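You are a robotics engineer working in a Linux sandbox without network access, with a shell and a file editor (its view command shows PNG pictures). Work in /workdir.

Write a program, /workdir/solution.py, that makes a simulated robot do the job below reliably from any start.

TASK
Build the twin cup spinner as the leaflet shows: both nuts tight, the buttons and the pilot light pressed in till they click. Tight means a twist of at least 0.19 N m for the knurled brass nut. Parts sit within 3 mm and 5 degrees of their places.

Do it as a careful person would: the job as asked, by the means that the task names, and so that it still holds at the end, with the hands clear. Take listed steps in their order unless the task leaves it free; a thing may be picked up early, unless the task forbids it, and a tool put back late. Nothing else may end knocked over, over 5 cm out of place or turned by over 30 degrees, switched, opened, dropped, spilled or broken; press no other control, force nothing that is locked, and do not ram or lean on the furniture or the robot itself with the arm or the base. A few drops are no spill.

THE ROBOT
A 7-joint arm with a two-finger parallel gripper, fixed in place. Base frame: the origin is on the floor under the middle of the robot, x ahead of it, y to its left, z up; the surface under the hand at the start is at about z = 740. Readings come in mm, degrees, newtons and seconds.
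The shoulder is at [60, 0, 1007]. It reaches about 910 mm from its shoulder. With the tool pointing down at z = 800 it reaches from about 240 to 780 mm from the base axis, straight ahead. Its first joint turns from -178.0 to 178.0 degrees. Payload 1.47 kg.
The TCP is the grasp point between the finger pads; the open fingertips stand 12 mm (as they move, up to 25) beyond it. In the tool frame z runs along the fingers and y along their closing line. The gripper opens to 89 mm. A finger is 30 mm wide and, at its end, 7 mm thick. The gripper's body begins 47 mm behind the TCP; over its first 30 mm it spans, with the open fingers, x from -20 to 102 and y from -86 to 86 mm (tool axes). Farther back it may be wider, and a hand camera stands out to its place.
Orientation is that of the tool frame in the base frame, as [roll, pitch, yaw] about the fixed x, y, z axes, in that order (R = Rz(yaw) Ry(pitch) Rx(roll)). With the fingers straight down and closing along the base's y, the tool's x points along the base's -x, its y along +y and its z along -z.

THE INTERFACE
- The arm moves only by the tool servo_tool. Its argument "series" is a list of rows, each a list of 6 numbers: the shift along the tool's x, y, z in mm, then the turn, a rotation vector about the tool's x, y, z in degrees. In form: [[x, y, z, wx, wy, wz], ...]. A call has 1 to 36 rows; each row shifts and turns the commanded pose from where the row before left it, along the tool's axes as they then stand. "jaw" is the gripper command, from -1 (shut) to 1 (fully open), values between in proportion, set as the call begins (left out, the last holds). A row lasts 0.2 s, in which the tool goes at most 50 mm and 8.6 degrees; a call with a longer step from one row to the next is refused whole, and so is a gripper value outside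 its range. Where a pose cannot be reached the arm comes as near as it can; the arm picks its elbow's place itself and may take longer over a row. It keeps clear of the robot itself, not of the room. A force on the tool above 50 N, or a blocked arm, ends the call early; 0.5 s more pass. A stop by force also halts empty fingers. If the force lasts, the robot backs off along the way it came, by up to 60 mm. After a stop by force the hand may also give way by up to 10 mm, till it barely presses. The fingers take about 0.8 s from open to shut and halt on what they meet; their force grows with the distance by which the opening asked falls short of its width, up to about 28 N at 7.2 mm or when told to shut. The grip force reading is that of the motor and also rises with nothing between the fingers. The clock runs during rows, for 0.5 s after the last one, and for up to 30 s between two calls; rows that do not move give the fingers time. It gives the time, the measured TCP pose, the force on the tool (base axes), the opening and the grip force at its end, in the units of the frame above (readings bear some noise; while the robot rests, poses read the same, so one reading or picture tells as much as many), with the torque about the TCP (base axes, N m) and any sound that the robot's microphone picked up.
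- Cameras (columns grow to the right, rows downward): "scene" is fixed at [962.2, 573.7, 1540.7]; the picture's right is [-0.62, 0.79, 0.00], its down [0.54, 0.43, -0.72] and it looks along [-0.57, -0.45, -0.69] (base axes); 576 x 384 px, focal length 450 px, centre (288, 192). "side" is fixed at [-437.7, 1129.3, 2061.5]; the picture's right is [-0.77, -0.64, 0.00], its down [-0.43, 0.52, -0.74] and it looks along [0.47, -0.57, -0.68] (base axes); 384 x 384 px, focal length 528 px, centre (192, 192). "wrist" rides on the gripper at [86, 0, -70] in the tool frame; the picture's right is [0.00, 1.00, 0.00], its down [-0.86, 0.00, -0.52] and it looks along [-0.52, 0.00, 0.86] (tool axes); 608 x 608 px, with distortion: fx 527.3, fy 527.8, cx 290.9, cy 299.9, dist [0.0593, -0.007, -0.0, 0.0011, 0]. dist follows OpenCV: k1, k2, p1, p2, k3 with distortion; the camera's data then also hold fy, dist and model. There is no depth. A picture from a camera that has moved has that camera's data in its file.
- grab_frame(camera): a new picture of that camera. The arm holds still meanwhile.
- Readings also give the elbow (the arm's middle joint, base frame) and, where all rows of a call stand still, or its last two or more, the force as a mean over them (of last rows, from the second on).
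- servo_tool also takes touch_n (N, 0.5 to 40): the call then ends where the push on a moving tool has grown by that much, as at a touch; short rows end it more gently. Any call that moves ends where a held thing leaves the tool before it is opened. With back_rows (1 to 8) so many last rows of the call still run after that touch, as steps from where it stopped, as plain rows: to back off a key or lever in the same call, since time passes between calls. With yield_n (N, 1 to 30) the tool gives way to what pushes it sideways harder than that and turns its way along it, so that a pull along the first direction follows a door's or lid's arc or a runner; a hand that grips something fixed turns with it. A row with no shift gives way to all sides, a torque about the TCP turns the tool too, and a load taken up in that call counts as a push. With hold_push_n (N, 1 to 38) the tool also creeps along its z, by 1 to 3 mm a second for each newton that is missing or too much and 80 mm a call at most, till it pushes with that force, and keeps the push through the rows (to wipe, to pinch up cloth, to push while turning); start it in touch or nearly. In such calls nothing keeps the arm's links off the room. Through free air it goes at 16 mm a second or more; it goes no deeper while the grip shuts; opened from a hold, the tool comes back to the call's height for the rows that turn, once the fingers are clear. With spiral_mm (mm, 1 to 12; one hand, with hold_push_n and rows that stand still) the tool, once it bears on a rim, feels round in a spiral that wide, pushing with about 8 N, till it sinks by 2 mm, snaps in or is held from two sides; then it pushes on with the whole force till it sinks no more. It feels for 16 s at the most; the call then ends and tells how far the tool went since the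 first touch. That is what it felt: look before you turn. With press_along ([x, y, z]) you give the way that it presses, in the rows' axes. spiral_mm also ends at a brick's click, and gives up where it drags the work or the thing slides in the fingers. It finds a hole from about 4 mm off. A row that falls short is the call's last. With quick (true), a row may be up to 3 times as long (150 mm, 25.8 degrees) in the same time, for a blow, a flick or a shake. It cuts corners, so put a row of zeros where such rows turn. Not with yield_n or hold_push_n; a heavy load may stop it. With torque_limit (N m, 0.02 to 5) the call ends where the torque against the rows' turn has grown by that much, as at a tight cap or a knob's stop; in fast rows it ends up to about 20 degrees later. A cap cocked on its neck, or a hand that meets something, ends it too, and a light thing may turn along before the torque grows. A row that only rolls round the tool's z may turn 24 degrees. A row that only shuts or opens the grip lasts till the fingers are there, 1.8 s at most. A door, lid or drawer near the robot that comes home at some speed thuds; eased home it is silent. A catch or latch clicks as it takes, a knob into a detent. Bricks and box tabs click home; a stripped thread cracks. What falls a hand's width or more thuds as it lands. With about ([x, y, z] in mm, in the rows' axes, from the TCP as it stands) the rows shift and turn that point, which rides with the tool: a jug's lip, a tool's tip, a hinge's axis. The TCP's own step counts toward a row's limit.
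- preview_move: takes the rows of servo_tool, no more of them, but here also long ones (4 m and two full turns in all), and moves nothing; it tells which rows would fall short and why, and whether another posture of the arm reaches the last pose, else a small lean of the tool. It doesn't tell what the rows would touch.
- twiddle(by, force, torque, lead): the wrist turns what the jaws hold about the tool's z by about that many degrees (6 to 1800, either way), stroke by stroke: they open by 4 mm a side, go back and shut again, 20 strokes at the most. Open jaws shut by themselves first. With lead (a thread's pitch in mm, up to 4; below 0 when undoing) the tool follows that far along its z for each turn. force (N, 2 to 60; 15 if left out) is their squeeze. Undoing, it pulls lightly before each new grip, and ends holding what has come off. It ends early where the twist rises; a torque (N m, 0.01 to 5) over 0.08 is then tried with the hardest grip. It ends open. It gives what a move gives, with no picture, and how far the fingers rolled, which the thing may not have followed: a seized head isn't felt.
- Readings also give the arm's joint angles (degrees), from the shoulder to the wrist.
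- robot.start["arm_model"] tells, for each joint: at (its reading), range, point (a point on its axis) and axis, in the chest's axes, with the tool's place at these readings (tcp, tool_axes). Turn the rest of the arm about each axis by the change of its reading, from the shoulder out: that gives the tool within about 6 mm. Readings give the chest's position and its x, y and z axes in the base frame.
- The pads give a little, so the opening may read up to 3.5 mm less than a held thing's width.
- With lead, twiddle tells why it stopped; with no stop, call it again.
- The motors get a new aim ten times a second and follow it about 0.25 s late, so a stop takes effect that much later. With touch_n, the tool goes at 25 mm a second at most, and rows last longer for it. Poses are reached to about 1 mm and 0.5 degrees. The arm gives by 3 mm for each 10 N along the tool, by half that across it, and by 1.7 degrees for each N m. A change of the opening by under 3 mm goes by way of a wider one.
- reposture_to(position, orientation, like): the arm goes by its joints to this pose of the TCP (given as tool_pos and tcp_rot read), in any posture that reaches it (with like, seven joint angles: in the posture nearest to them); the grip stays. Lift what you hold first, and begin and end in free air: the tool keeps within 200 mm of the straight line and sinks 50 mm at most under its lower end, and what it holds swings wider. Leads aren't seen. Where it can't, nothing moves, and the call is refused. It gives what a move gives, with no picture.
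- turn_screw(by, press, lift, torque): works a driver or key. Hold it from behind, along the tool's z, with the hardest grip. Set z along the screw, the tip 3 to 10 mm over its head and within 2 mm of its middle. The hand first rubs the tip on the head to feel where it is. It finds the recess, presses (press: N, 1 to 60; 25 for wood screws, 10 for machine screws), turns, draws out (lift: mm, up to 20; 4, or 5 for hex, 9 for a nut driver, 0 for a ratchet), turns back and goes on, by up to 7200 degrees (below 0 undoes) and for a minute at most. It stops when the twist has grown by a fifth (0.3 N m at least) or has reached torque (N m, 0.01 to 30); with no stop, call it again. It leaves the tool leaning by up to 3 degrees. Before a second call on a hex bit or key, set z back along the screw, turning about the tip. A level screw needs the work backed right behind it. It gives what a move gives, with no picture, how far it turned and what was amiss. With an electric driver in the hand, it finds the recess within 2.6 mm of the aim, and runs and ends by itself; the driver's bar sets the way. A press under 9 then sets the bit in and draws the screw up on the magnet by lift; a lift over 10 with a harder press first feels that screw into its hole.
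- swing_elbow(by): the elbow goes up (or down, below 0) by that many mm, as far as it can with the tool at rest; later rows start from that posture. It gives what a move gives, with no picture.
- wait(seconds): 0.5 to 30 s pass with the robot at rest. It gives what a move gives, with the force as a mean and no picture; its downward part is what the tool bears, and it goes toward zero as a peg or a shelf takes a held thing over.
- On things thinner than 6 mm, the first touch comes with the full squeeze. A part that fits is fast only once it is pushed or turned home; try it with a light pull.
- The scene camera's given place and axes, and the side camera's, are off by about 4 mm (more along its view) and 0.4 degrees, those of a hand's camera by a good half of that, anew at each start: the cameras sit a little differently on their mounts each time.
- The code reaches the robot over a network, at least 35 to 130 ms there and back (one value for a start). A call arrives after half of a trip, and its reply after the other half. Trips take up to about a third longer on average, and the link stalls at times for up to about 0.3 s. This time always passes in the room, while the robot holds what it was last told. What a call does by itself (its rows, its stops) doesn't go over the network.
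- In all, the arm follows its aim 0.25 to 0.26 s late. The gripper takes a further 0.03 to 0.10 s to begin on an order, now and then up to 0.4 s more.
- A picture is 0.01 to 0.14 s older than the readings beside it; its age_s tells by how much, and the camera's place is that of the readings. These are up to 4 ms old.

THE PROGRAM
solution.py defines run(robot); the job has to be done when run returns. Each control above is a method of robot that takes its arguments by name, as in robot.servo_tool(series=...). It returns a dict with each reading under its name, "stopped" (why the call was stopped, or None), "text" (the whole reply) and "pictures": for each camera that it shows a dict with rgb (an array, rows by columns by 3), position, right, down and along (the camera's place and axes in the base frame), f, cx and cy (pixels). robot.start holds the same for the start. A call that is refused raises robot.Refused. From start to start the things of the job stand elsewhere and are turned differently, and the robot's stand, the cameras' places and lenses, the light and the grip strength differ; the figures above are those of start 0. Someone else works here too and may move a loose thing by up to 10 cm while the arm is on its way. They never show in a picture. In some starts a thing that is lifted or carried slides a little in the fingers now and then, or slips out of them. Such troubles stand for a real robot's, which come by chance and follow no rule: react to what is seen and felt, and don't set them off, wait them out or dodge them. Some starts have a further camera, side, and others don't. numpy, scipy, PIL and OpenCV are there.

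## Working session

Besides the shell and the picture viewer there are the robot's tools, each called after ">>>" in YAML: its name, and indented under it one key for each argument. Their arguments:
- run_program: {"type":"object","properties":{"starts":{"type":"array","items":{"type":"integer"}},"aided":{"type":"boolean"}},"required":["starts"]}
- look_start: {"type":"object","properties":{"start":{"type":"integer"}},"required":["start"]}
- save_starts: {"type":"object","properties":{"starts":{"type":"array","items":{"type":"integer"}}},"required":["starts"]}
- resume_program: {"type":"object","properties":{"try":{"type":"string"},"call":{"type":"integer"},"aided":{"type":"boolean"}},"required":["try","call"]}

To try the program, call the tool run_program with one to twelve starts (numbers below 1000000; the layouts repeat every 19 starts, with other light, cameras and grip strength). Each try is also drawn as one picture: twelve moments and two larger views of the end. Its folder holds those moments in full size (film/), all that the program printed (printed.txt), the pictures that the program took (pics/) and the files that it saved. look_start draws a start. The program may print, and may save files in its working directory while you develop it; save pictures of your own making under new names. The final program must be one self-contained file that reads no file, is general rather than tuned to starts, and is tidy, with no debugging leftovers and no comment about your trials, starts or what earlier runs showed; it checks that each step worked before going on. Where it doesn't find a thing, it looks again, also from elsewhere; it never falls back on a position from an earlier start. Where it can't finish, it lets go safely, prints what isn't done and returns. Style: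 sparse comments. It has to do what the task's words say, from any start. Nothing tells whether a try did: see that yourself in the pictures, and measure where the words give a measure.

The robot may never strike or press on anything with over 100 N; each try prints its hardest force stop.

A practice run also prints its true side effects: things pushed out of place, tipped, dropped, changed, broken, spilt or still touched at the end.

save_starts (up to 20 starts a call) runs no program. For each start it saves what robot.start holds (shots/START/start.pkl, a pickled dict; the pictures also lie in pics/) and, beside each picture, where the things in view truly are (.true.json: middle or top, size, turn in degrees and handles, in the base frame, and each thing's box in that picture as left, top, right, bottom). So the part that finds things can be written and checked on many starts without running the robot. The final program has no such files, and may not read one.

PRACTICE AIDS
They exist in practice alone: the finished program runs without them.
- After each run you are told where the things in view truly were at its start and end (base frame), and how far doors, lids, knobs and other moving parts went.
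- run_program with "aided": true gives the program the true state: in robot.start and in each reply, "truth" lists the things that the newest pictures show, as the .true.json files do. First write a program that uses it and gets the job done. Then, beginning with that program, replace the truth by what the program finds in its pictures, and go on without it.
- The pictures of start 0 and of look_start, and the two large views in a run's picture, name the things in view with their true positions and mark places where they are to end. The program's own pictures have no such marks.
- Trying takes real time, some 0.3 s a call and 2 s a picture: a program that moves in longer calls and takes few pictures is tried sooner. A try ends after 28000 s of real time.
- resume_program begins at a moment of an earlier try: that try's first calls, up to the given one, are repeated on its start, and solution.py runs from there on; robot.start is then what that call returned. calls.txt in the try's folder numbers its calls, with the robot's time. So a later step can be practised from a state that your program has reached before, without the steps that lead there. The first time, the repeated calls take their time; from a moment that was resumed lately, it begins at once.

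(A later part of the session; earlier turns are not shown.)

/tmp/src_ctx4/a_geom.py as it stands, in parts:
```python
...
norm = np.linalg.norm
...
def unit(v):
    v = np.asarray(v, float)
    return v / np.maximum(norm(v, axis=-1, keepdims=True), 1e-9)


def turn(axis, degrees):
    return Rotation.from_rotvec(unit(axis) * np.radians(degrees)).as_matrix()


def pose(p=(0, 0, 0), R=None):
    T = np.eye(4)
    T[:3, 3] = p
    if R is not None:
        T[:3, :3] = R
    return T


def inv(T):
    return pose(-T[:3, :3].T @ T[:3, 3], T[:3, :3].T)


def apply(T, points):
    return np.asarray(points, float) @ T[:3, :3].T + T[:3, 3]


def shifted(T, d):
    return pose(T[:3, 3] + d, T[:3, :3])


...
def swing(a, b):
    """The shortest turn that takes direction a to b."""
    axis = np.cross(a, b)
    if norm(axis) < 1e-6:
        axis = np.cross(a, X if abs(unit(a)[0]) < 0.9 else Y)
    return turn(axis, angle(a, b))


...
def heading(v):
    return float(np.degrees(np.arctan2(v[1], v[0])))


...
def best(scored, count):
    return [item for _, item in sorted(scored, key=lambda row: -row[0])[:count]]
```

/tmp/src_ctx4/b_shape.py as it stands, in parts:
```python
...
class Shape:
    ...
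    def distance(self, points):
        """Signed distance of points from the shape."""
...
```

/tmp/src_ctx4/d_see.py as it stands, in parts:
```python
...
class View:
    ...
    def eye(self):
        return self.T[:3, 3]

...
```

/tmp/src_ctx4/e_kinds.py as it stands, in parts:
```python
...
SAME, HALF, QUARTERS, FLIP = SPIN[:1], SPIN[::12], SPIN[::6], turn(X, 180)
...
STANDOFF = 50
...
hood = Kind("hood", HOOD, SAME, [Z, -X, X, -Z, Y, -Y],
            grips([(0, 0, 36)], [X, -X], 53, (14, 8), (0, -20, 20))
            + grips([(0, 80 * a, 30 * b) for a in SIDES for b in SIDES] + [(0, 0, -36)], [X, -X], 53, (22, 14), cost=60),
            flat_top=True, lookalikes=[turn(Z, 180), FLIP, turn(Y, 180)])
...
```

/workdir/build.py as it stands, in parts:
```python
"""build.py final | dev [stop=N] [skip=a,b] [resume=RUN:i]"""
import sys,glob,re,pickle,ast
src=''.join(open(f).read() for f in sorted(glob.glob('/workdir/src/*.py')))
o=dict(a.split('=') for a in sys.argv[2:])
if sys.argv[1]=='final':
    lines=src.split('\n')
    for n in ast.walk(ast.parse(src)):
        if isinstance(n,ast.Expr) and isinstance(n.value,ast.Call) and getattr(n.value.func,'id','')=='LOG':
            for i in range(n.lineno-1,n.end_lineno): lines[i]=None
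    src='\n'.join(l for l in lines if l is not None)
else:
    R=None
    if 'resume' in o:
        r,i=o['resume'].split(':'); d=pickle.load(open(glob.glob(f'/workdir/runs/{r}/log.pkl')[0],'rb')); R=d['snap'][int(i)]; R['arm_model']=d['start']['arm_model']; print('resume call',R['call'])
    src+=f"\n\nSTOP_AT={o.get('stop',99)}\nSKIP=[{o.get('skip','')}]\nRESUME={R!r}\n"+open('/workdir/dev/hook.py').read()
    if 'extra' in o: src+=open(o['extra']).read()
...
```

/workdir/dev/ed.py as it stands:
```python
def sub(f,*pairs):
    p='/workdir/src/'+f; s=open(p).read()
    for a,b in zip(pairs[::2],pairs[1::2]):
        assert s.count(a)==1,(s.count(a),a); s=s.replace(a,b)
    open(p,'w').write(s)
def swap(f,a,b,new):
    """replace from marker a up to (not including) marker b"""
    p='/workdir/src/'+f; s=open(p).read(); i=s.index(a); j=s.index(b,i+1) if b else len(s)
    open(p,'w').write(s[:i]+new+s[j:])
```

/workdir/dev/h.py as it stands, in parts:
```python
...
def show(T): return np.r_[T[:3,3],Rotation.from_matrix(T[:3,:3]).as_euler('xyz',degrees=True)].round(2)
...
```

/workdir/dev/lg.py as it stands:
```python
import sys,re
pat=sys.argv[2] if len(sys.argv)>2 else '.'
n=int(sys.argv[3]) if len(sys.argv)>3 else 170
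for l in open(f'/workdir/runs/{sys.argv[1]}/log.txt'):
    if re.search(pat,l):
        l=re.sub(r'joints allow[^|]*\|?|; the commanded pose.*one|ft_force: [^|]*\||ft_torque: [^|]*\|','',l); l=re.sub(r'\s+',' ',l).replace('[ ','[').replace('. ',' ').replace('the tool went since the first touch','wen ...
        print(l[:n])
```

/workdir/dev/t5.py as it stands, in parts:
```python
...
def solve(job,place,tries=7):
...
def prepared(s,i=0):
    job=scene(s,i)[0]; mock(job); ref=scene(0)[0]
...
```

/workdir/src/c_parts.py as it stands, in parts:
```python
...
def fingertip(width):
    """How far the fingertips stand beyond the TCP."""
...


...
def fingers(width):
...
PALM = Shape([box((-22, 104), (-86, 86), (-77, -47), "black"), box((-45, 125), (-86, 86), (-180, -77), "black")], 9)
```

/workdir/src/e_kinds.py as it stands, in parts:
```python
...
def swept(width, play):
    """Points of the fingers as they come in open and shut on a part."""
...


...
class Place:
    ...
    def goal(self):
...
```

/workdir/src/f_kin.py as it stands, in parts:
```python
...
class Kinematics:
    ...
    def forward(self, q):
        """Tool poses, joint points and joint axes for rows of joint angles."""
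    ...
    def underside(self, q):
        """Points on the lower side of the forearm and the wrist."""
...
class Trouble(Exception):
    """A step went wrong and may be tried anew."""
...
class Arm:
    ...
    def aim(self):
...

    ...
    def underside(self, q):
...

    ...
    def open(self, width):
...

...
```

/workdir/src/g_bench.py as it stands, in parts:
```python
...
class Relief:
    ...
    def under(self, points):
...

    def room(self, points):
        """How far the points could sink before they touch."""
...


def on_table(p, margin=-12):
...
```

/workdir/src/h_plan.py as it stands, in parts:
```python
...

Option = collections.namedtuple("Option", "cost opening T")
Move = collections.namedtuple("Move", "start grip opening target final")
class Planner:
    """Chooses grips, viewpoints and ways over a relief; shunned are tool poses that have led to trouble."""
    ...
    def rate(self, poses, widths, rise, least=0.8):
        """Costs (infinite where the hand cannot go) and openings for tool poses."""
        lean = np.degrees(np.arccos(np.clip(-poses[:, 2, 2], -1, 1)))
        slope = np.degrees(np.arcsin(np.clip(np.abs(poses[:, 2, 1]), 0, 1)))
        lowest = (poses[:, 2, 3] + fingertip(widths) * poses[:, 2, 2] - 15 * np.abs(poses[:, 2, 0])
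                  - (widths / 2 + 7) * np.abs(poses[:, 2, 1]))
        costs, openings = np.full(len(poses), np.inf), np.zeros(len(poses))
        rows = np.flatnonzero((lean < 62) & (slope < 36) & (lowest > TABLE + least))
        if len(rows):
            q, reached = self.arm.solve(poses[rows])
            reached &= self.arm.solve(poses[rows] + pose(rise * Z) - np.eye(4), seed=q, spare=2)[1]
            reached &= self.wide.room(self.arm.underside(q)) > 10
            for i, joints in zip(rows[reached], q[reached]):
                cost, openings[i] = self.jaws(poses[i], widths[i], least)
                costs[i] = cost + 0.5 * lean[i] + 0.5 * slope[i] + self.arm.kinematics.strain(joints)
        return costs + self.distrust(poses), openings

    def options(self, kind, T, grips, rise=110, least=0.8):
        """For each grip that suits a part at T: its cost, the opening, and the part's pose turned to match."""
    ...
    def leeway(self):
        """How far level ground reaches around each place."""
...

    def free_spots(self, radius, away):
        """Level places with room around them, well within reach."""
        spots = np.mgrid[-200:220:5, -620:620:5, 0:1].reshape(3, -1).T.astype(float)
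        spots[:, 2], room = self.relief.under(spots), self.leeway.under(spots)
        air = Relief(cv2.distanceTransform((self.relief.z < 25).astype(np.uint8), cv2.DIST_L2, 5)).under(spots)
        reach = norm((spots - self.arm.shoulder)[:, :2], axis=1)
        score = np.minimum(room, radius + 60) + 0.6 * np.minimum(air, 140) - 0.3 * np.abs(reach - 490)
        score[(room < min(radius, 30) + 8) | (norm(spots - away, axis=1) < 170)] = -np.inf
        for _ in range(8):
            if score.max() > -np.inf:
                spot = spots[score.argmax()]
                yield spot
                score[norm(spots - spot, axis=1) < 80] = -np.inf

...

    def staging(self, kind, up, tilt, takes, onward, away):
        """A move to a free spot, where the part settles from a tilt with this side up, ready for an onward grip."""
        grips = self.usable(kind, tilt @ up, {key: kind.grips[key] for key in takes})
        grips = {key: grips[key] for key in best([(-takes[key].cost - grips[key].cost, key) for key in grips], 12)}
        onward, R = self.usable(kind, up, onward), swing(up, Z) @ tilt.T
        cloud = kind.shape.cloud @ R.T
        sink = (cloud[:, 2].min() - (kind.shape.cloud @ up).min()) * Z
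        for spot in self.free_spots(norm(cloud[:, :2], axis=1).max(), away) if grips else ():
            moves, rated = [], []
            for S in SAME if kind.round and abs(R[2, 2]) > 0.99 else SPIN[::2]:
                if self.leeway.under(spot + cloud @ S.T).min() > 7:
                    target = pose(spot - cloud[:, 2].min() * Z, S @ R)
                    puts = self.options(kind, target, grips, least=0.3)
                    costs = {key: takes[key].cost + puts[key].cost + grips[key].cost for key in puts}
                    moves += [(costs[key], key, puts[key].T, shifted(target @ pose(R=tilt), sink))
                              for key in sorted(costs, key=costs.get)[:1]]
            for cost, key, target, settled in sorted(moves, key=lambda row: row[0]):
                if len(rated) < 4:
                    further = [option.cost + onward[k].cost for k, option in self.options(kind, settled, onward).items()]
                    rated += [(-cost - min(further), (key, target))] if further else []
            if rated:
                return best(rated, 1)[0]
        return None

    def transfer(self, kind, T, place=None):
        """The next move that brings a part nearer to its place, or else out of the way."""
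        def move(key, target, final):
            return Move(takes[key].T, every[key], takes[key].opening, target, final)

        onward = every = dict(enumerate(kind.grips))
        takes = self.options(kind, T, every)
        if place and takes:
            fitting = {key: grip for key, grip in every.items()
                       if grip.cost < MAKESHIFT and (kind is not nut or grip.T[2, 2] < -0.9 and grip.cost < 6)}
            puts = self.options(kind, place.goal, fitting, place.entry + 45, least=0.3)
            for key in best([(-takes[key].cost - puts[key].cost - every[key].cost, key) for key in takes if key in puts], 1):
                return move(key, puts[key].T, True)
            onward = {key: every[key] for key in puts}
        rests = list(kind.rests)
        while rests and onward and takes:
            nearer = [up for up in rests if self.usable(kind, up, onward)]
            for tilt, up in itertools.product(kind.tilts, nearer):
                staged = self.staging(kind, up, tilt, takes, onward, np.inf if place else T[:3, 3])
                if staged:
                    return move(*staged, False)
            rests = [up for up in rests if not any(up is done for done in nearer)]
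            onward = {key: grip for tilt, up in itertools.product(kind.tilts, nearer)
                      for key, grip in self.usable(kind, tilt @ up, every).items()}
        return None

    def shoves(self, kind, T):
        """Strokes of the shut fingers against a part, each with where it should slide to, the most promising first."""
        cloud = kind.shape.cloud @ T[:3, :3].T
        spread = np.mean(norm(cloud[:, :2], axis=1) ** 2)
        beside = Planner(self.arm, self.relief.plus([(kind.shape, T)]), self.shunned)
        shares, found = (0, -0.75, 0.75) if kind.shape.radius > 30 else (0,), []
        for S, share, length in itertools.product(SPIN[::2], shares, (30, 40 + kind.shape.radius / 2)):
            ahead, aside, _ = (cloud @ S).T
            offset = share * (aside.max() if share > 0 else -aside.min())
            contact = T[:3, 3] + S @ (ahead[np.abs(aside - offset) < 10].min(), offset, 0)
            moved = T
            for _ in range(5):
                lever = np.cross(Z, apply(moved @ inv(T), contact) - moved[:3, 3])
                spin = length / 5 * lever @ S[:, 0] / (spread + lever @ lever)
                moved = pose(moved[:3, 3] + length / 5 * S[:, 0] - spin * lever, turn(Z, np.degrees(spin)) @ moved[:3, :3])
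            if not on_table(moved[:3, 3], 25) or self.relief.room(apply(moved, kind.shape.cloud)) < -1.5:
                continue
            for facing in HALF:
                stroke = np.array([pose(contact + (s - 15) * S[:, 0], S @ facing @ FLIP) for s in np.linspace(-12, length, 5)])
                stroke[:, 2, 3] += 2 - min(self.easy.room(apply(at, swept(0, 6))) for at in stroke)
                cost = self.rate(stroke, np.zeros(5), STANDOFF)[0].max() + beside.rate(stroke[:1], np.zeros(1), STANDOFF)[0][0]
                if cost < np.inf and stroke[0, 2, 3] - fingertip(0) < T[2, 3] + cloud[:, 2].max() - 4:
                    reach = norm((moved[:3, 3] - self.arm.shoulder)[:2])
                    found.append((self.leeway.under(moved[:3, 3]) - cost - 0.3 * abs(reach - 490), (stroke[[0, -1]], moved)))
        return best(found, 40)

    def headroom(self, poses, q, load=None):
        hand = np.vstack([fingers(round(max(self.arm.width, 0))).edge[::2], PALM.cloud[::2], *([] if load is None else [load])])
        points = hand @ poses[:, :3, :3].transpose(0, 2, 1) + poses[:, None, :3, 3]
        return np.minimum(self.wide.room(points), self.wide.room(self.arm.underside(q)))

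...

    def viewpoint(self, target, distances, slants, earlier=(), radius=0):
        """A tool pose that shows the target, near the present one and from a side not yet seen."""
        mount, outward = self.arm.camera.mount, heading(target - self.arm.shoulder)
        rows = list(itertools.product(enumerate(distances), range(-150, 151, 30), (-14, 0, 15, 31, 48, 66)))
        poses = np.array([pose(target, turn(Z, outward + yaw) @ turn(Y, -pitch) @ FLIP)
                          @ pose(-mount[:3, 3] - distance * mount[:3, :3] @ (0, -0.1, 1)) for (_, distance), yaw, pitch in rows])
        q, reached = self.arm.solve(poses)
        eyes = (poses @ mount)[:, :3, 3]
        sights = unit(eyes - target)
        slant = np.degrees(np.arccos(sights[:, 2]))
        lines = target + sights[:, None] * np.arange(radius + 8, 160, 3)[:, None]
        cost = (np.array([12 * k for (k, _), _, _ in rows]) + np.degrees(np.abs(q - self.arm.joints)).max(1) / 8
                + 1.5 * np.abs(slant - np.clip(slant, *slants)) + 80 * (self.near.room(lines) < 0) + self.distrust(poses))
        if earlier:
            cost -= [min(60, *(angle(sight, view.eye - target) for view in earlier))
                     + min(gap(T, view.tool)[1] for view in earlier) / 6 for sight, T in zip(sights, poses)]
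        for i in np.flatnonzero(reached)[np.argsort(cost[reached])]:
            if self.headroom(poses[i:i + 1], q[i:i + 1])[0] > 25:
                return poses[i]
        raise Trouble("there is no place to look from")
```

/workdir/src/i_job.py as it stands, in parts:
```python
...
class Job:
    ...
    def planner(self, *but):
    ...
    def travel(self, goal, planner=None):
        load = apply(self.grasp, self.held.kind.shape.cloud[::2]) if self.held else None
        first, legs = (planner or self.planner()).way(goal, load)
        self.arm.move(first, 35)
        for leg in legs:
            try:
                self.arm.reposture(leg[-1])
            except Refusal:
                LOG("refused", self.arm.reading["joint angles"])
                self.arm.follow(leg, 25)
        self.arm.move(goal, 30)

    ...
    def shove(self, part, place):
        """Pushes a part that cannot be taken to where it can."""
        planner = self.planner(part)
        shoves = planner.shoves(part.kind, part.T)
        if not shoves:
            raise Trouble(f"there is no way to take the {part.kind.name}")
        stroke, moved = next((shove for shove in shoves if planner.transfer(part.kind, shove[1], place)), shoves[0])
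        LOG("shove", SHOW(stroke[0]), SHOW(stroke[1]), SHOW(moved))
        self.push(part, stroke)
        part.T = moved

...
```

```bash
cd /workdir && export OMP_NUM_THREADS=1 OPENBLAS_NUM_THREADS=1 && python3 - <<'E'
exec(open('dev/ed.py').read())
swap('h_plan.py','    def headroom','    def viewpoint','''    def headroom(self, relief, poses, q, load=()):
        hand = np.vstack([fingers(round(max(self.arm.width, 0))).edge[::2], PALM.cloud[::2], *load])
        points = hand @ poses[:, :3, :3].transpose(0, 2, 1) + poses[:, None, :3, 3]
        return min(relief.room(points).min(), relief.room(self.arm.underside(q)).min())

    def ladder(self, T, heights, seed):
        """A pose raised to each of the heights, or as far as the arm reaches, with its joint angles."""
        poses = np.array([T] + [shifted(T, max(0, height - T[2, 3]) * Z) for height in heights])
        q, reached = self.arm.solve(poses, seed=seed, spare=1)
        return [(poses[k], q[k]) for k in np.cumsum(np.cumprod(reached[1:]))]

    def way(self, goal, load):
        """A pose over the start, and legs from there to one over the goal, along which the joints turn evenly."""
        arm, start = self.arm, self.arm.aim
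        low = min(start[2, 3], goal[2, 3])
        if not load and norm((goal - start)[:2, 3]) > 200:
            low = max(low, 160)
        heights = low + np.array([0, 15, 30, 50, 70, 90, 110, 135, 160, 200, 250, 300])
        rungs = list(zip(self.ladder(start, heights, arm.joints), self.ladder(goal, heights, arm.solve([goal], spare=1)[0])))
        for relief, tuck, ((first, a), (last, b)) in itertools.product((self.wide, self.near), (0, 0.3, 1), rungs):
            stops = [a, *(q + tuck * np.nan_to_num(TUCKED - q) for q in (a, b) if tuck), b]
            q = np.vstack([np.linspace(p, n, 25 + 24 * int(np.degrees(abs(n[0] - p[0])) / 55))[1:] for p, n in zip(stops, stops[1:])])
            across = inv(arm.camera.work) @ arm.kinematics.forward(q)[0]
            if self.headroom(relief, across, q, load) > 12:
                return first, np.array([*across[:-1], last]).reshape(-1, 24, 4, 4)
        raise Trouble("there is no free way")

''')
sub('h_plan.py',"self.headroom(poses[i:i + 1], q[i:i + 1])[0] > 25","self.headroom(self.wide, poses[i:i + 1], q[i:i + 1]) > 25",
"Option = collections","TUCKED = np.radians([np.nan, -25, 0, 128, 0, 77, np.nan])\n\nOption = collections",
'''    def free_spots(self, radius, away):
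        """Level places with room around them, well within reach."""
        spots = np.mgrid[-200:220:5, -620:620:5, 0:1]''','''    def free_spots(self, radius, origin, away):
        """Level places with room around them, well within reach, at least away mm from the origin but not far."""
        spots = np.mgrid[-200:220:5, -500:620:5, 0:1]''',
'''- 0.3 * np.abs(reach - 490)
        score[(room < min(radius, 30) + 8) | (norm(spots - away, axis=1) < 170)] = -np.inf''','''- 0.3 * np.abs(reach - 490) - 0.06 * trip
        score[(room < min(radius, 30) + 8) | (trip < away)] = -np.inf''',
"        reach = norm((spots - self.arm.shoulder)[:, :2], axis=1)\n","        reach, trip = (norm((spots - p)[:, :2], axis=1) for p in (self.arm.shoulder, origin))\n",
"def staging(self, kind, up, tilt, takes, onward, away):","def staging(self, kind, up, tilt, takes, onward, *whence):",".max(), away) if grips",".max(), *whence) if grips",
"np.inf if place else T[:3, 3])","T[:3, 3], 0 if place else 170)")
sub('i_job.py',"load = apply(self.grasp, self.held.kind.shape.cloud[::2]) if self.held else None","load = [apply(self.grasp, self.held.kind.shape.cloud[::2])] if self.held else []")
E
python3 - <<'E'
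import sys; sys.argv=['x']
exec(open('/workdir/dev/t5.py').read())
job=prepared(16,4); K=job.arm.kinematics; print(show(K.forward(np.nan_to_num(TUCKED)[None])[0][0]))
part=job.parts[4]; P=job.planner(part)
for st,m in P.shoves(hood,part.T): print(st[0][:3,3].round(),(st[1]-st[0])[:2,3].round(),m[:2,3].round(),round(heading(-m[:3,2])),len(P.options(hood,m,dict(enumerate(hood.grips)))),end=' | ')
for a in range(0,360,15):
    T=pose((-120,540,14.5),turn(Z,a)@part.T[:3,:3]); print(round(heading(-T[:3,2])),len(P.options(hood,T,dict(enumerate(hood.grips)))),bool(P.transfer(hood,T,job.places[4])),end=';')
E
```

```text
[ 411.05    0.09 1046.52 -179.99    0.      0.02]
[-194.  436.   27.] [  0. 109.] [-102.  557.] 53 0 | [-116.  430.   27.] [ 0. 42.] [-116.  537.] 86 0 | [-194.  436.   27.] [  0. 109.] [-102.  557.] 53 0 | [-67. 426.  27.] [55. 94.] [-92. 548.] 120 0 | [-159.  433.   27.] [21. 36.] [-101.  533.] 86 0 | [-38. 424.  27.] [ 0. 42.] [-124.  525.] 95 0 | [-116.  430.   27.] [ 0. 42.] [-116.  537.] 86 0 | [-194.  436.   27.] [ 0. 42.] [-110.  524.] 76 0 | [-38. 424.  27.] [ 0. 42.] [-124.  525.] 95 0 | [  9. 465.  15.] [-42.   0.] [-143.  514.] 81 0 | [ 12. 507.  15.] [-42.   0.] [-146.  507.] 86 0 | [-246.  465.   15.] [109.   0.] [-33. 533.] 101 0 | [-194.  436.   27.] [ 0. 42.] [-110.  524.] 76 0 | [  4. 438.  27.] [-36.  21.] [-142.  522.] 86 0 | [-38. 424.  27.] [  0. 109.] [-136.  558.] 116 0 | [-67. 426.  27.] [21. 36.] [-111.  521.] 96 0 | [  4. 438.  27.] [-36.  21.] [-142.  522.] 86 0 | [-246.  465.   15.] [109.   0.] [-33. 533.] 101 0 | [  9. 465.  15.] [-42.   0.] [-143.  514.] 81 0 | [-246.  465.   15.] [42.  0.] [-89. 514.] 90 0 | [ 14. 549.  15.] [-42.   0.] [-143.  500.] 90 0 | [ 12. 507.  15.] [-42.   0.] [-146.  507.] 86 0 | [-246.  465.   15.] [42.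  0.] [-89. 514.] 90 0 | [-38. 424.  27.] [  0. 109.] [-136.  558.] 116 0 | [-244.  507.   15.] [42.  0.] [-86. 507.] 86 0 | [ 14. 549.  15.] [-42.   0.] [-143.  500.] 90 0 | [-244.  507.   15.] [42.  0.] [-86. 507.] 86 0 | [-69. 426.  27.] [-21.  36.] [-131.  533.] 86 0 | [-169.  434.   27.] [-21.  36.] [-123.  520.] 75 0 | [-241.  549.   15.] [42.  0.] [-89. 500.] 81 0 | [-194.  590.   15.] [  0. -42.] [-108.  490.] 95 0 | [-67. 426.  27.] [55. 94.] [-92. 548.] 120 0 | [-69. 426.  27.] [-21.  36.] [-131.  533.] 86 0 | [-241.  549.   15.] [42.  0.] [-89. 500.] 81 0 | [-169.  434.   27.] [-21.  36.] [-123.  520.] 75 0 | [ 13. 509.  15.] [-36.  21.] [-140.  510.] 92 0 | [-236.  576.   15.] [ 36. -21.] [-90. 492.] 86 0 | [ 13. 509.  15.] [-36.  21.] [-140.  510.] 92 0 | [-244.  507.   15.] [109.   0.] [-19. 507.] 86 0 | [-236.  576.   15.] [ 36. -21.] [-90. 492.] 86 0 | 86 0 False;101 0 False;116 0 False;131 1 True;146 1 True;161 1 True;176 2 True;-169 2 True;-154 1 True;-139 2 True;-124 1 True;-109 1 True;-94 1 True;-79 2 True;-64 1 True;-49 1 True;-34 0 False;-19 0 False;-4 0 False;11 0 False;26 0 False;41 0 False;56 0 False;71 0 False;
```

```bash
cd /workdir && export OMP_NUM_THREADS=1 OPENBLAS_NUM_THREADS=1 && python3 - <<'E'
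exec(open('dev/ed.py').read())
swap('h_plan.py','            for facing in HALF:','    def headroom','''            strokes = []
            for facing in HALF:
                stroke = np.array([pose(contact + (s - 15) * S[:, 0], S @ facing @ FLIP) for s in np.linspace(-12, length, 5)])
                stroke[:, 2, 3] += 2 - min(self.easy.room(apply(at, swept(0, 6))) for at in stroke)
                cost = self.rate(stroke, np.zeros(5), STANDOFF)[0].max() + beside.rate(stroke[:1], np.zeros(1), STANDOFF)[0][0]
                if cost < np.inf and stroke[0, 2, 3] - fingertip(0) < T[2, 3] + cloud[:, 2].max() - 4:
                    strokes.append((-cost, stroke[[0, -1]]))
            promise = self.leeway.under(moved[:3, 3]) - 0.3 * abs(norm((moved[:3, 3] - self.arm.shoulder)[:2]) - 490)
            found += [(promise, (stroke, moved)) for stroke in best(strokes, 1)]
        return best(found, len(found))

''')
sub('i_job.py','''        stroke, moved = next((shove for shove in shoves if planner.transfer(part.kind, shove[1], place)), shoves[0])
''','''        helpful = ((stroke, moved) for times, (stroke, moved) in itertools.product((1, 2, 3), shoves)
                   if planner.transfer(part.kind, np.linalg.matrix_power(moved @ inv(part.T), times) @ part.T, place))
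        stroke, moved = next(helpful, shoves[0])
''')
E
(python3 dev/t5.py 0 1 2 3 4 5 6 7 8 9 > /tmp/o1 2>&1 & python3 dev/t5.py 10 11 12 13 14 15 16 17 18 > /tmp/o2 2>&1; wait); cat /tmp/o1 /tmp/o2 | grep -v '^ *[~^]*$' | cut -c1-300
```

```text
0
1
** motor [-25 585  14] tilt 180: motor(-135,520 w46+18 c10 lean 30>60 up 90) motor(F w46+18 c6 lean 30>60 up 0) <there is no free way> motor(F w46+18 c6 lean 30>60 up 0) <there is no free way> motor(F w46+18 c6 lean 30>60 up 0) <there is no free way> motor(F w46+18 c6 lean 30>60 up 0) <there is no f
2
3
   nut [152 314   0] tilt 89: nut(-5,290 w25+10 c15 lean 21>15 up 90) nut(-5,290 w25+18 c15 lean 15>60 up 15) nut(F w25+18 c0 lean 0>0 up 0) 5s
4
5
6
   motor [185 282  14] tilt 0: hood(-130,-285 w53+18 c0 lean 0>0 up 0) motor(F w46+18 c16 lean 60>60 up 0) SHORT[ 82.  81.  -4.  23. -46. 112. 121.] <short> 1s
7
8
   pilot light [-224   -9   -4] tilt 90: light(-140,300 w17+18 c0 lean 0>0 up 90) light(-140,300 w17+18 c9 lean 60>15 up 15) light(F w17+18 c0 lean 0>0 up 0) 11s
9
10
   motor [188 299  14] tilt 0: hood(-120,560 w53+18 c0 lean 15>15 up 0) motor(-60,235 w27+10 c130 lean 30>30 up 0) motor(F w46+18 c16 lean 15>15 up 0) 5s
   nut [ 93 430  -1] tilt 50: nut(-140,300 w25+18 c135 lean 26>60 up 0) nut(F w25+18 c0 lean 0>0 up 0) 2s
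11
   motor [-106  452   14] tilt 180: motor(-130,-225 w20+18 c60 lean 60>30 up 90) motor(-130,-225 w20+18 c60 lean 60>30 up 0) motor(F w46+18 c16 lean 30>30 up 0) 1s
   nut [148 297   3] tilt 0: nut(-130,-225 w25+18 c10 lean 45>45 up 0) nut(F w25+18 c5 lean 15>15 up 0) WIND 2s
12
13
   hood [173 340  46] tilt 5: hood(20,320 w53+18 c120 lean 55>60 up 0) hood(F w53+18 c0 lean 0>0 up 0) 0s
14
   motor [ 94 422  26] tilt 0: motor(-130,585 w46+18 c6 lean 30>30 up 0) motor(-75,495 w46+18 c0 lean 15>15 up 0) motor(F w20+18 c65 lean 15>15 up 0) 2s
   nut [-137   55    7] tilt 0: nut(-10,290 w25+18 c5 lean 0>0 up 0) nut(F w25+18 c5 lean 15>15 up 0) WIND 2s
15
** motor [-135  585   14] tilt 180: motor(-190,460 w46+18 c10 lean 30>60 up 90) motor(F w46+18 c5 lean 30>60 up 0) <there is no free way> motor(F w46+18 c5 lean 30>60 up 0) <there is no free way> motor(F w46+18 c5 lean 30>60 up 0) <there is no free way> motor(F w46+18 c5 lean 30>60 up 0) <there is n
16
** hood [-116  507   15] tilt 90: SHOVE SHOVE hood(-100,555 w3+18 c120 lean 60>30 up 180) <there is no free way> hood(-100,555 w3+18 c120 lean 60>30 up 180) <there is no free way> hood(-100,555 w3+18 c120 lean 60>30 up 180) <there is no free way> hood(-100,555 w3+18 c120 lean 60>30 up 180) <there is
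17
   motor [161 328  20] tilt 18: motor(-130,-285 w20+18 c60 lean 27>45 up 0) motor(-30,525 w46+18 c6 lean 15>15 up 0) motor(F w20+18 c65 lean 15>15 up 0) SHORT[ 58.  66.   1.  23.   3. 105.  14.] <short> 2s
   button [-185  468   -2] tilt 180: button(-140,300 w21+18 c9 lean 60>15 up 105) button(-140,300 w21+18 c130 lean 60>30 up 0) button(F w21+18 c0 lean 0>0 up 0) 9s
18
```

```bash
cd /workdir && export OMP_NUM_THREADS=1 OPENBLAS_NUM_THREADS=1 && python3 - <<'E'
exec(open('dev/ed.py').read())
sub('h_plan.py','''            reached &= self.arm.solve(poses[rows] + pose(rise * Z) - np.eye(4), seed=q, spare=2)[1]
''','''            for nearby in (poses[rows] @ pose(-STANDOFF * Z), pose(rise * Z) @ poses[rows]):
                reached &= self.arm.solve(nearby, seed=q, spare=2)[1]
''')
E
cat > /tmp/dbg.py <<'E'
import sys; A=sys.argv[1:]; sys.argv=['x']
exec(open('/workdir/dev/t5.py').read())
w=Planner.way
def way(self,goal,load):
    try: return w(self,goal,load)
    except Trouble:
        arm=self.arm; print(show(arm.aim),np.degrees(arm.joints).round(),'->',show(goal),np.degrees(arm.solve([goal],spare=1)[0]).round(),arm.solve([goal],spare=1)[1])
        H=min(arm.aim[2,3],goal[2,3])+np.array([0,50,110,200,300])
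        for T,seed in ((arm.aim,arm.joints),(goal,arm.solve([goal],spare=1)[0])):
            print([(round(P[2,3]),round(self.headroom(self.near,P[None],q[None],load))) for P,q in self.ladder(T,H,seed)])
        raise SystemExit
Planner.way=way
for a in A:
    s,i=map(int,a.split(':')); job=prepared(s,i)
    try:
        for p in job.places[i:i+2]: print(solve(job,p)[1])
    except SystemExit: pass
E
python3 /tmp/dbg.py 1:0 15:0 16:4
```

```text
   motor [126 360  30] tilt 144: motor(-25,585 w46+18 c5 lean 21>15 up 180) motor(F w46+18 c16 lean 30>30 up 0) 3s
   motor [-25 585  14] tilt 180: motor(-135,520 w46+18 c10 lean 30>60 up 90) motor(F w46+18 c5 lean 30>60 up 0) 1s
   motor [171 341  19] tilt 131: motor(-135,585 w20+18 c60 lean 34>15 up 180) motor(F w46+18 c16 lean 15>15 up 0) 1s
   motor [-135  585   14] tilt 180: motor(-190,460 w46+18 c10 lean 30>60 up 90) motor(F w46+18 c6 lean 30>60 up 0) 2s
   hood [-116  507   15] tilt 90: SHOVE SHOVE hood(-100,555 w3+18 c120 lean 60>30 up 180) hood(-115,540 w53+18 c40 lean 30>60 up 90) hood(F w53+18 c0 lean 60>30 up 0) 10s
   nut [ 59 353   7] tilt 0: nut(F w25+18 c0 lean 0>0 up 0) 2s
```

```bash
cd /workdir && export OMP_NUM_THREADS=1 OPENBLAS_NUM_THREADS=1 && cat > dev/t11.py <<'E'
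# dry runs from random dropped poses
import sys; A=sys.argv[1:]; sys.argv=['x']
exec(open('/workdir/dev/t5.py').read())
from scipy.spatial import ConvexHull
@functools.lru_cache(None)
def com(k):
    c=k.shape.cloud; p=np.random.default_rng(0).uniform(c.min(0),c.max(0),(40000,3)); return p[k.shape.distance(p)<0].mean(0)
def stable(k,rng):
    c=k.shape.cloud; c=c[ConvexHull(c).vertices]-com(k); up=unit(rng.normal(size=3)); h=lambda u:-(c@u.T).min(0)
    for it in range(150):
        u=unit(up+rng.normal(size=(30,3))*.08*.97**it); u=np.vstack([u,up]); up=u[h(u).argmin()]
    return turn(Z,rng.uniform(0,360))@swing(up,Z)
w=Planner.way
def way(self,goal,load):
    try: return w(self,goal,load)
    except Trouble:
        arm=self.arm; job.notes.append(f'{np.degrees(arm.joints).round().astype(int)}>{np.degrees(arm.solve([goal],spare=1)[0][0]).round().astype(int)}'.replace('  ',' ')); raise
Planner.way=way
for seed in (range(int(A[0]),int(A[1])) if len(A)==2 else map(int,A[1:])):
    rng=np.random.default_rng(seed); s=int(rng.integers(19)); i=int(rng.choice([1,3,4,6,7,9,11,15,17,19]))
    job=prepared(s,i); part,place=job.parts[i],job.places[i]; k=part.kind; rel=job.planner(part).relief; T0=part.T
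    for n in range(300):
        T=pose(T0[:3,3]+rng.uniform(0,1)*(place.T-T0)[:3,3]+rng.normal(size=3)*35,stable(k,rng) if n%20==0 else T[:3,:3]); c=apply(T,k.shape.cloud); r=rel.room(c)
        T=shifted(T,-r*Z); c[:,2]-=r; low=c[c[:,2]<c[:,2].min()+1]
        if on_table(T[:3,3],8) and np.mean(low[:,2]-rel.under(low)<7)>.7 and c[:,2].min()<22: break
    part.T=T; ok,txt=solve(job,place,8); print(seed,'L%d'%s,txt,flush=True)
E
nohup python3 dev/t11.py 0 300 > /tmp/drops1 2>&1 &
python3 build.py dev
```

```text
1889 lines
```

>>> run_program:
  starts: [14,16,10,17]

```text
start 14: the program ran to its end; ended at 941 s after 553 calls; force stops 0; side effects: none; picture: runs/012_start14/film.png
truly, at the start (base frame, mm): motor hood middle [373.0, 631.0, 801.0], turned 137.0 degrees; gear motor middle [292.0, 818.0, 778.0], turned 63.0 degrees; spacer tube middle [198.0, 665.0, 799.0], turned -45.0 degrees; roller post middle [396.0, 354.0, 775.0], turned -45.0 degrees; roller middle [622.0, 276.0, 766.0], turned -119.0 degrees; roller middle [665.0, 233.0, 766.0], turned -119.0 degrees; drip pan middle [561.0, 202.0, 760.0], turned 39.0 degrees; orange foam arm middle [792.0, 318.0, 782.0], turned 135.0 degrees; gear motor middle [147.0, 760.0, 766.0], turned 119.0 degrees; spacer tube middle [240.0, 622.0, 799.0], turned -45.0 degrees; roller post middle [445.0, 304.0, 775.0], turned -45.0 degrees; roller middle [707.0, 191.0, 766.0], turned -119.0 degrees; roller middle [750.0, 148.0, 766.0], turned -119.0 degrees; drip pan middle [618.0, 106.0, 760.0], turned -156.0 degrees; orange foam arm middle [735.0, 262.0, 782.0], turned 135.0 degrees; knurled brass nut middle [203.0, 582.0, 759.0], turned -33.0 degrees
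truly, at the end (base frame, mm): motor hood middle [343.0, 668.0, 852.0], turned -75.0 degrees; gear motor middle [419.0, 498.0, 814.0], turned -45.0 degrees; spacer tube middle [376.0, 481.0, 805.0], turned -75.0 degrees; roller post middle [396.0, 354.0, 775.0], turned -45.0 degrees; roller middle [622.0, 276.0, 766.0], turned -122.0 degrees; roller middle [665.0, 233.0, 766.0], turned -122.0 degrees; drip pan middle [561.0, 202.0, 760.0], turned 39.0 degrees; orange foam arm middle [792.0, 318.0, 782.0], turned 135.0 degrees; gear motor middle [478.0, 557.0, 814.0], turned -45.0 degrees; spacer tube middle [495.0, 599.0, 805.0], turned -65.0 degrees; roller post middle [446.0, 304.0, 775.0], turned -45.0 degrees; roller middle [707.0, 191.0, 766.0], turned -122.0 degrees; roller middle [750.0, 149.0, 766.0], turned -122.0 degrees; drip pan middle [618.0, 106.0, 760.0], turned -156.0 degrees; orange foam arm middle [735.0, 262.0, 782.0], turned 135.0 degrees; knurled brass nut middle [203.0, 582.0, 759.0], turned -33.0 degrees
Giving up: the hood could not be built in
Not done: hood, nut, nut, pilot light, button, button, roller post, roller post, roller, roller, roller, roller, drip pan, drip pan, foam arm, foam arm

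start 16: the program ran to its end; ended at 1834 s after 854 calls; force stops 0; side effects: none; picture: runs/012_start16/film.png
truly, at the start (base frame, mm): motor hood middle [374.0, 506.0, 766.0], turned 86.0 degrees; gear motor middle [539.0, 245.0, 778.0], turned -34.0 degrees; spacer tube middle [410.0, 380.0, 799.0], turned -90.0 degrees; roller post middle [330.0, 20.0, 775.0], turned -90.0 degrees; roller middle [435.0, -195.0, 766.0], turned -170.0 degrees; roller middle [435.0, -255.0, 766.0], turned -170.0 degrees; drip pan middle [319.0, -168.0, 760.0], turned 44.0 degrees; orange foam arm middle [585.0, -285.0, 782.0], turned 90.0 degrees; gear motor middle [664.0, 349.0, 766.0], turned 53.0 degrees; spacer tube middle [410.0, 320.0, 799.0], turned -90.0 degrees; roller post middle [330.0, -50.0, 775.0], turned -90.0 degrees; roller middle [435.0, -315.0, 766.0], turned -170.0 degrees; roller middle [435.0, -375.0, 766.0], turned -170.0 degrees; drip pan middle [345.0, -442.0, 756.0], turned 81.0 degrees; orange foam arm middle [505.0, -285.0, 782.0], turned 90.0 degrees; knurled brass nut middle [269.0, 140.0, 752.0], turned -93.0 degrees
truly, at the end (base frame, mm): motor hood middle [489.0, 123.0, 807.0], turned -90.0 degrees; gear motor middle [532.0, 107.0, 814.0], turned -90.0 degrees; spacer tube middle [405.0, 124.0, 805.0], turned -138.0 degrees; roller post middle [532.0, -12.0, 781.0], turned -90.0 degrees; roller middle [543.0, -13.0, 799.0], turned 1.0 degrees; roller middle [521.0, -12.0, 799.0], turned 179.0 degrees; drip pan middle [533.0, -85.0, 766.0], turned -90.0 degrees; orange foam arm middle [448.0, -16.0, 815.0], turned 90.0 degrees; gear motor middle [448.0, 106.0, 814.0], turned -90.0 degrees; spacer tube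 middle [573.0, 125.0, 805.0], turned -122.0 degrees; roller post middle [448.0, -12.0, 781.0], turned -90.0 degrees; roller middle [460.0, -12.0, 799.0], turned 166.0 degrees; roller middle [437.0, -13.0, 799.0], turned 177.0 degrees; drip pan middle [448.0, -85.0, 766.0], turned 90.0 degrees; orange foam arm middle [532.0, -16.0, 815.0], turned 90.0 degrees; knurled brass nut middle [406.0, 124.0, 863.0], turned -109.0 degrees
solution.py:1761: UserWarning: Gimbal lock detected. Setting third angle to zero since it is not possible to uniquely determine all angles.
  views = self.inspect(part)
The spinner is built.

start 10: the program ran to its end; ended at 1795 s after 875 calls; force stops 0; side effects: none; picture: runs/012_start10/film.png
truly, at the start (base frame, mm): motor hood middle [341.0, 578.0, 801.0], turned -45.0 degrees; gear motor middle [410.0, 762.0, 766.0], turned 15.0 degrees; spacer tube middle [163.0, 629.0, 799.0], turned -45.0 degrees; roller post middle [361.0, 318.0, 775.0], turned -45.0 degrees; roller middle [587.0, 240.0, 766.0], turned -121.0 degrees; roller middle [629.0, 198.0, 766.0], turned -121.0 degrees; drip pan middle [528.0, 132.0, 760.0], turned 152.0 degrees; orange foam arm middle [757.0, 283.0, 782.0], turned 135.0 degrees; gear motor middle [196.0, 722.0, 778.0], turned 136.0 degrees; spacer tube middle [205.0, 587.0, 799.0], turned -45.0 degrees; roller post middle [410.0, 269.0, 775.0], turned -45.0 degrees; roller middle [672.0, 156.0, 766.0], turned -121.0 degrees; roller middle [714.0, 113.0, 766.0], turned -121.0 degrees; drip pan middle [669.0, 81.0, 760.0], turned 131.0 degrees; orange foam arm middle [700.0, 226.0, 782.0], turned 135.0 degrees; knurled brass nut middle [130.0, 703.0, 747.0], turned -29.0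 degrees
truly, at the end (base frame, mm): motor hood middle [399.0, 505.0, 807.0], turned -45.0 degrees; gear motor middle [442.0, 522.0, 814.0], turned -45.0 degrees; spacer tube middle [341.0, 446.0, 805.0], turned -74.0 degrees; roller post middle [527.0, 439.0, 781.0], turned -45.0 degrees; roller middle [535.0, 447.0, 799.0], turned -166.0 degrees; roller middle [519.0, 430.0, 799.0], turned -136.0 degrees; drip pan middle [578.0, 387.0, 766.0], turned 135.0 degrees; orange foam arm middle [469.0, 377.0, 815.0], turned 136.0 degrees; gear motor middle [384.0, 463.0, 814.0], turned -45.0 degrees; spacer tube middle [460.0, 564.0, 805.0], turned -59.0 degrees; roller post middle [467.0, 379.0, 781.0], turned -45.0 degrees; roller middle [475.0, 388.0, 799.0], turned -136.0 degrees; roller middle [459.0, 371.0, 799.0], turned -135.0 degrees; drip pan middle [520.0, 327.0, 766.0], turned 135.0 degrees; orange foam arm middle [529.0, 436.0, 815.0], turned 135.0 degrees; knurled brass nut middle [341.0, 446.0, 863.0], turned -86.0 degrees
The spinner is built.

start 17: the program ran to its end; ended at 1899 s after 969 calls; force stops 0; side effects: none; picture: runs/012_start17/film.png
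truly, at the start (base frame, mm): motor hood middle [270.0, 578.0, 801.0], turned -45.0 degrees; gear motor middle [300.0, 763.0, 772.0], turned 152.0 degrees; spacer tube middle [92.0, 629.0, 799.0], turned -45.0 degrees; roller post middle [290.0, 318.0, 775.0], turned -45.0 degrees; roller middle [516.0, 240.0, 766.0], turned -121.0 degrees; roller middle [559.0, 198.0, 766.0], turned -121.0 degrees; drip pan middle [383.0, 208.0, 760.0], turned -95.0 degrees; orange foam arm middle [686.0, 283.0, 782.0], turned 135.0 degrees; gear motor middle [151.0, 760.0, 778.0], turned 120.0 degrees; spacer tube middle [134.0, 587.0, 799.0], turned -45.0 degrees; roller post middle [339.0, 269.0, 775.0], turned -45.0 degrees; roller middle [601.0, 156.0, 766.0], turned -121.0 degrees; roller middle [643.0, 113.0, 766.0], turned -121.0 degrees; drip pan middle [601.0, 24.0, 760.0], turned 88.0 degrees; orange foam arm middle [629.0, 226.0, 782.0], turned 135.0 degrees; knurled brass nut middle [24.0, 507.0, 753.0], turned -49.0 degrees
truly, at the end (base frame, mm): motor hood middle [329.0, 504.0, 807.0], turned -45.0 degrees; gear motor middle [312.0, 463.0, 814.0], turned -45.0 degrees; spacer tube middle [270.0, 446.0, 805.0], turned -91.0 degrees; roller post middle [455.0, 439.0, 781.0], turned -45.0 degrees; roller middle [463.0, 447.0, 799.0], turned -141.0 degrees; roller middle [447.0, 431.0, 799.0], turned -137.0 degrees; drip pan middle [508.0, 386.0, 766.0], turned 135.0 degrees; orange foam arm middle [399.0, 376.0, 815.0], turned 134.0 degrees; gear motor middle [371.0, 522.0, 814.0], turned -45.0 degrees; spacer tube middle [389.0, 564.0, 805.0], turned -75.0 degrees; roller post middle [396.0, 379.0, 781.0], turned -45.0 degrees; roller middle [404.0, 387.0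, 799.0], turned 54.0 degrees; roller middle [388.0, 371.0, 799.0], turned -137.0 degrees; drip pan middle [448.0, 327.0, 766.0], turned -45.0 degrees; orange foam arm middle [459.0, 435.0, 815.0], turned 136.0 degrees; knurled brass nut middle [388.0, 564.0, 863.0], turned 169.0 degrees
The spinner is built.
```

```bash
cd /workdir; python3 dev/lg.py 012_start14 '.' 190 | awk '/place 4/{f=1} f' | head -24; for s in 16 10 17; do echo == $s; python3 dev/lg.py 012_start$s 'TROUBLE|refused|spiral|shove|thud|crack' 170 | head -12; done; python3 dev/lg.py 012_start16 'audit' 120
```

```text
[257|484s] ==== place 4 hood robot time 420.00 [55.0, 23.5, 1.9, 96.4, -0.7, 60.3, 12.0] 
[264|491s] inspect hood [19.8 233.1 48.6 0 -0 91.8] 0.79 37.76 [57, 58] 
[264|497s] plan hood False [15.7 232.9 91.7 -180 -30 1.8] [-18.1 280 104.2 180 60 180 ] 53 71.00 0.00 
[268|502s] pregrasp [-0.1 -0.2 -0.3 0 -0 -0.1] 0.90 [59] 
[270|505s] closed 53.40 53 [0.1 -0.3 -0.1 -0.1 0.1 -0.3] [0.2, 0.5, 1.0] 
[273|512s] inhand [-0 -0.2 0 ] [0.08 -0.05 0.1 ] 0.71 53.40 [60] 
[275|515s] refused [65.1, 28.5, 0.2, 93.8, -18.8, 30.3, 32.2] 
[279|525s] inhand [-0 -0.1 0 ] [-0.12 -0.03 -0.15] 0.56 53.40 [61] 
[287|535s] lower [0.03 -0.16 -0.33] [0.7, 1.0, 0.9] True 
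[289|537s] ==== place 4 hood robot time 479.00 [77.8, 24.4, -4.8, 112.8, -117.4, 26.3, -43.0] 
[297|546s] inspect hood [24.5 279.5 99.2 90 0 -90 ] 0.67 66.12 [62, 63] 
[297|549s] plan hood False [-17.3 279.5 105 180 45 -180 ] [-11.2 300.9 105.9 180 45 150 ] 53 71.00 0.00 
[302|555s] pregrasp [0.3 0.4 0 -0 0.2 -0 ] 0.47 [64] 
[304|558s] closed 52.80 53 [-0.2 0.7 0.4 -0.1 0 0.3] [-0.3, -0.3, -0.2] 
[307|566s] inhand [0.1 -0 -0.2] [-0.02 -0.05 0.13] 0.57 52.80 [65] 
[310|574s] inhand [-0 0.1 0 ] [-0.09 -0.02 0.05] 0.58 52.80 [66] 
[312|581s] lower [1.07 0.14 -0.23] [-0.1, 0.3, 0.7] True 
[314|584s] ==== place 4 hood robot time 528.60 [84.5, 35.7, -2.8, 89.7, -55.8, 49.8, -76.4] 
[322|595s] inspect hood [25.6 280.7 99.4 90 0 -120.1] 0.62 61.68 [67, 68] 
[322|598s] plan hood False [-10.6 301.7 105.2 180 45 149.9] [-11.2 300.9 105.9 180 45 150 ] 53 71.00 0.00 
[327|605s] pregrasp [0.2 0.3 -0.2 0 0 -0.1] 0.64 [69] 
[329|609s] closed 52.90 53 [0.2 0.3 -0.9 -0 0.1 0.2] [0.5, 0.0, -0.2] 
[332|618s] inhand [0.1 -0 -0.3] [-0.44 -0.05 0.15] 0.61 52.90 [70] 
[335|626s] inhand [0 0 -0.] [-0 0.03 0.06] 0.59 52.90 [71] 
== 16
[210|467s] refused [32.6, 31.6, 5.2, 117.1, 108.4, 41.0, -146.5] 
[241|513s] refused [58.2, 16.6, 0.9, 111.2, 1.3, 22.3, -2.8] 
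[292|591s] spiral [-0.02 -0.48 0.06] mean force: [-1.26, 0.32, 1.73] | width: 52.7 | went: [-1.5, -0.1, -18.3] | stopped in row 10: it sank and bears again, or is held fr
== 10
== 17
[188|383s] spiral [-1.32 -0.41 0.26] mean force: [1.37, -0.75, 4.35] | width: 45.9 | went: [-1.2, -1.2, 0.1] 
[287|578s] spiral [-2.37 0.17 -0.65] mean force: [-1.1, -0.22, 3.84] | width: 52.8 | went: [-1.8, -2.2, -0.5] 
[311|615s] refused [93.9, 11.2, 5.5, 127.3, -23.9, 36.2, -102.1] 
[854|2264s] audit roller post [0.17 -0.25 -0.06] [0.31 0.22] 0.51 False [152, 153, 154, 155] 
[854|2264s] audit roller post [0.58 -0.6 -0.04] [0.83 0.36] 0.38 True [152, 153, 154, 155] 
[854|2264s] audit roller [0.67 -0.67 -0.05] [0.95 0.17] 0.53 True [152, 153, 154, 155] 
[854|2264s] audit roller [-0.19 0.19 0.06] [0.27 0.64] 0.47 True [152, 153, 154, 155] 
[854|2264s] audit roller [1.09 -0.41 -0.15] [1.17 0.13] 0.55 True [152, 153, 154, 155] 
[854|2264s] audit roller [0.04 -1.13 0.09] [1.13 0.28] 0.54 True [152, 153, 154, 155] 
[854|2265s] audit drip pan [0.66 0.55 -0.66] [1.08 0.75] 0.50 True [152, 153, 154, 155] 
[854|2265s] audit drip pan [-0.31 0.62 -0.51] [0.86 0.28] 0.45 True [152, 153, 154, 155] 
[854|2265s] audit foam arm [0.07 -0.12 -0.44] [0.46 0.89] 0.71 True [152, 153, 154, 155] 
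[854|2265s] audit foam arm [0.6 -0.09 -0.49] [0.78 0.23] 0.70 True [152, 153, 154, 155] 
```

```bash
wc -l /tmp/drops1; grep -c SHOVE /tmp/drops1; grep '\*\*\|Error' /tmp/drops1 | cut -c1-230
```

```text
300 /tmp/drops1
9
16 L10 ** button [-116   98   14] tilt 89: <there is no way to take the button> 11s
20 L16 ** hood [-14 342  27] tilt 89: SHOVE SHOVE SHOVE SHOVE SHOVE SHOVE hood(0,270 w3+18 c120 lean 60>30 up 180) hood(0,270 w53+18 c40 lean 45>45 up 90) 10s
30 L2 ** hood [ -5 236  27] tilt 90: SHOVE SHOVE SHOVE SHOVE SHOVE SHOVE SHOVE SHOVE 22s
54 L5 ** hood [ 41 261  27] tilt 90: SHOVE SHOVE SHOVE SHOVE SHOVE SHOVE SHOVE SHOVE 15s
57 L1 ** roller post [-33  33  11] tilt 90: <there is no way to take the roller post> 1s
74 L3 ** drip pan [ -59 -252   12] tilt 179: pan(-130,-345 w54+10 c15 lean 60>30 up 90) [ 64 58 -54 151 -21 -83 42]>[ 1 37 0 88 8 84 13] <there is no free way> pan(-130,-345 w54+10 c15 lean 60>30 up 90) [ 66 62 -57 151 -21 -84 47]
88 L9 ** hood [ -4 224  27] tilt 89: SHOVE SHOVE SHOVE <there is no way to take the hood> 11s
162 L10 ** motor [163 237  27] tilt 46: <there is no way to take the motor> 3s
243 L17 ** pilot light [11 72 14] tilt 89: <there is no way to take the pilot light> 10s
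245 L18 ** pilot light [-37 162  12] tilt 90: <there is no way to take the pilot light> 8s
250 L7 ** hood [ 11 206  32] tilt 89: <there is no way to take the hood> 1s
253 L11 ** hood [ 28 255  32] tilt 89: SHOVE <there is no way to take the hood> 4s
```

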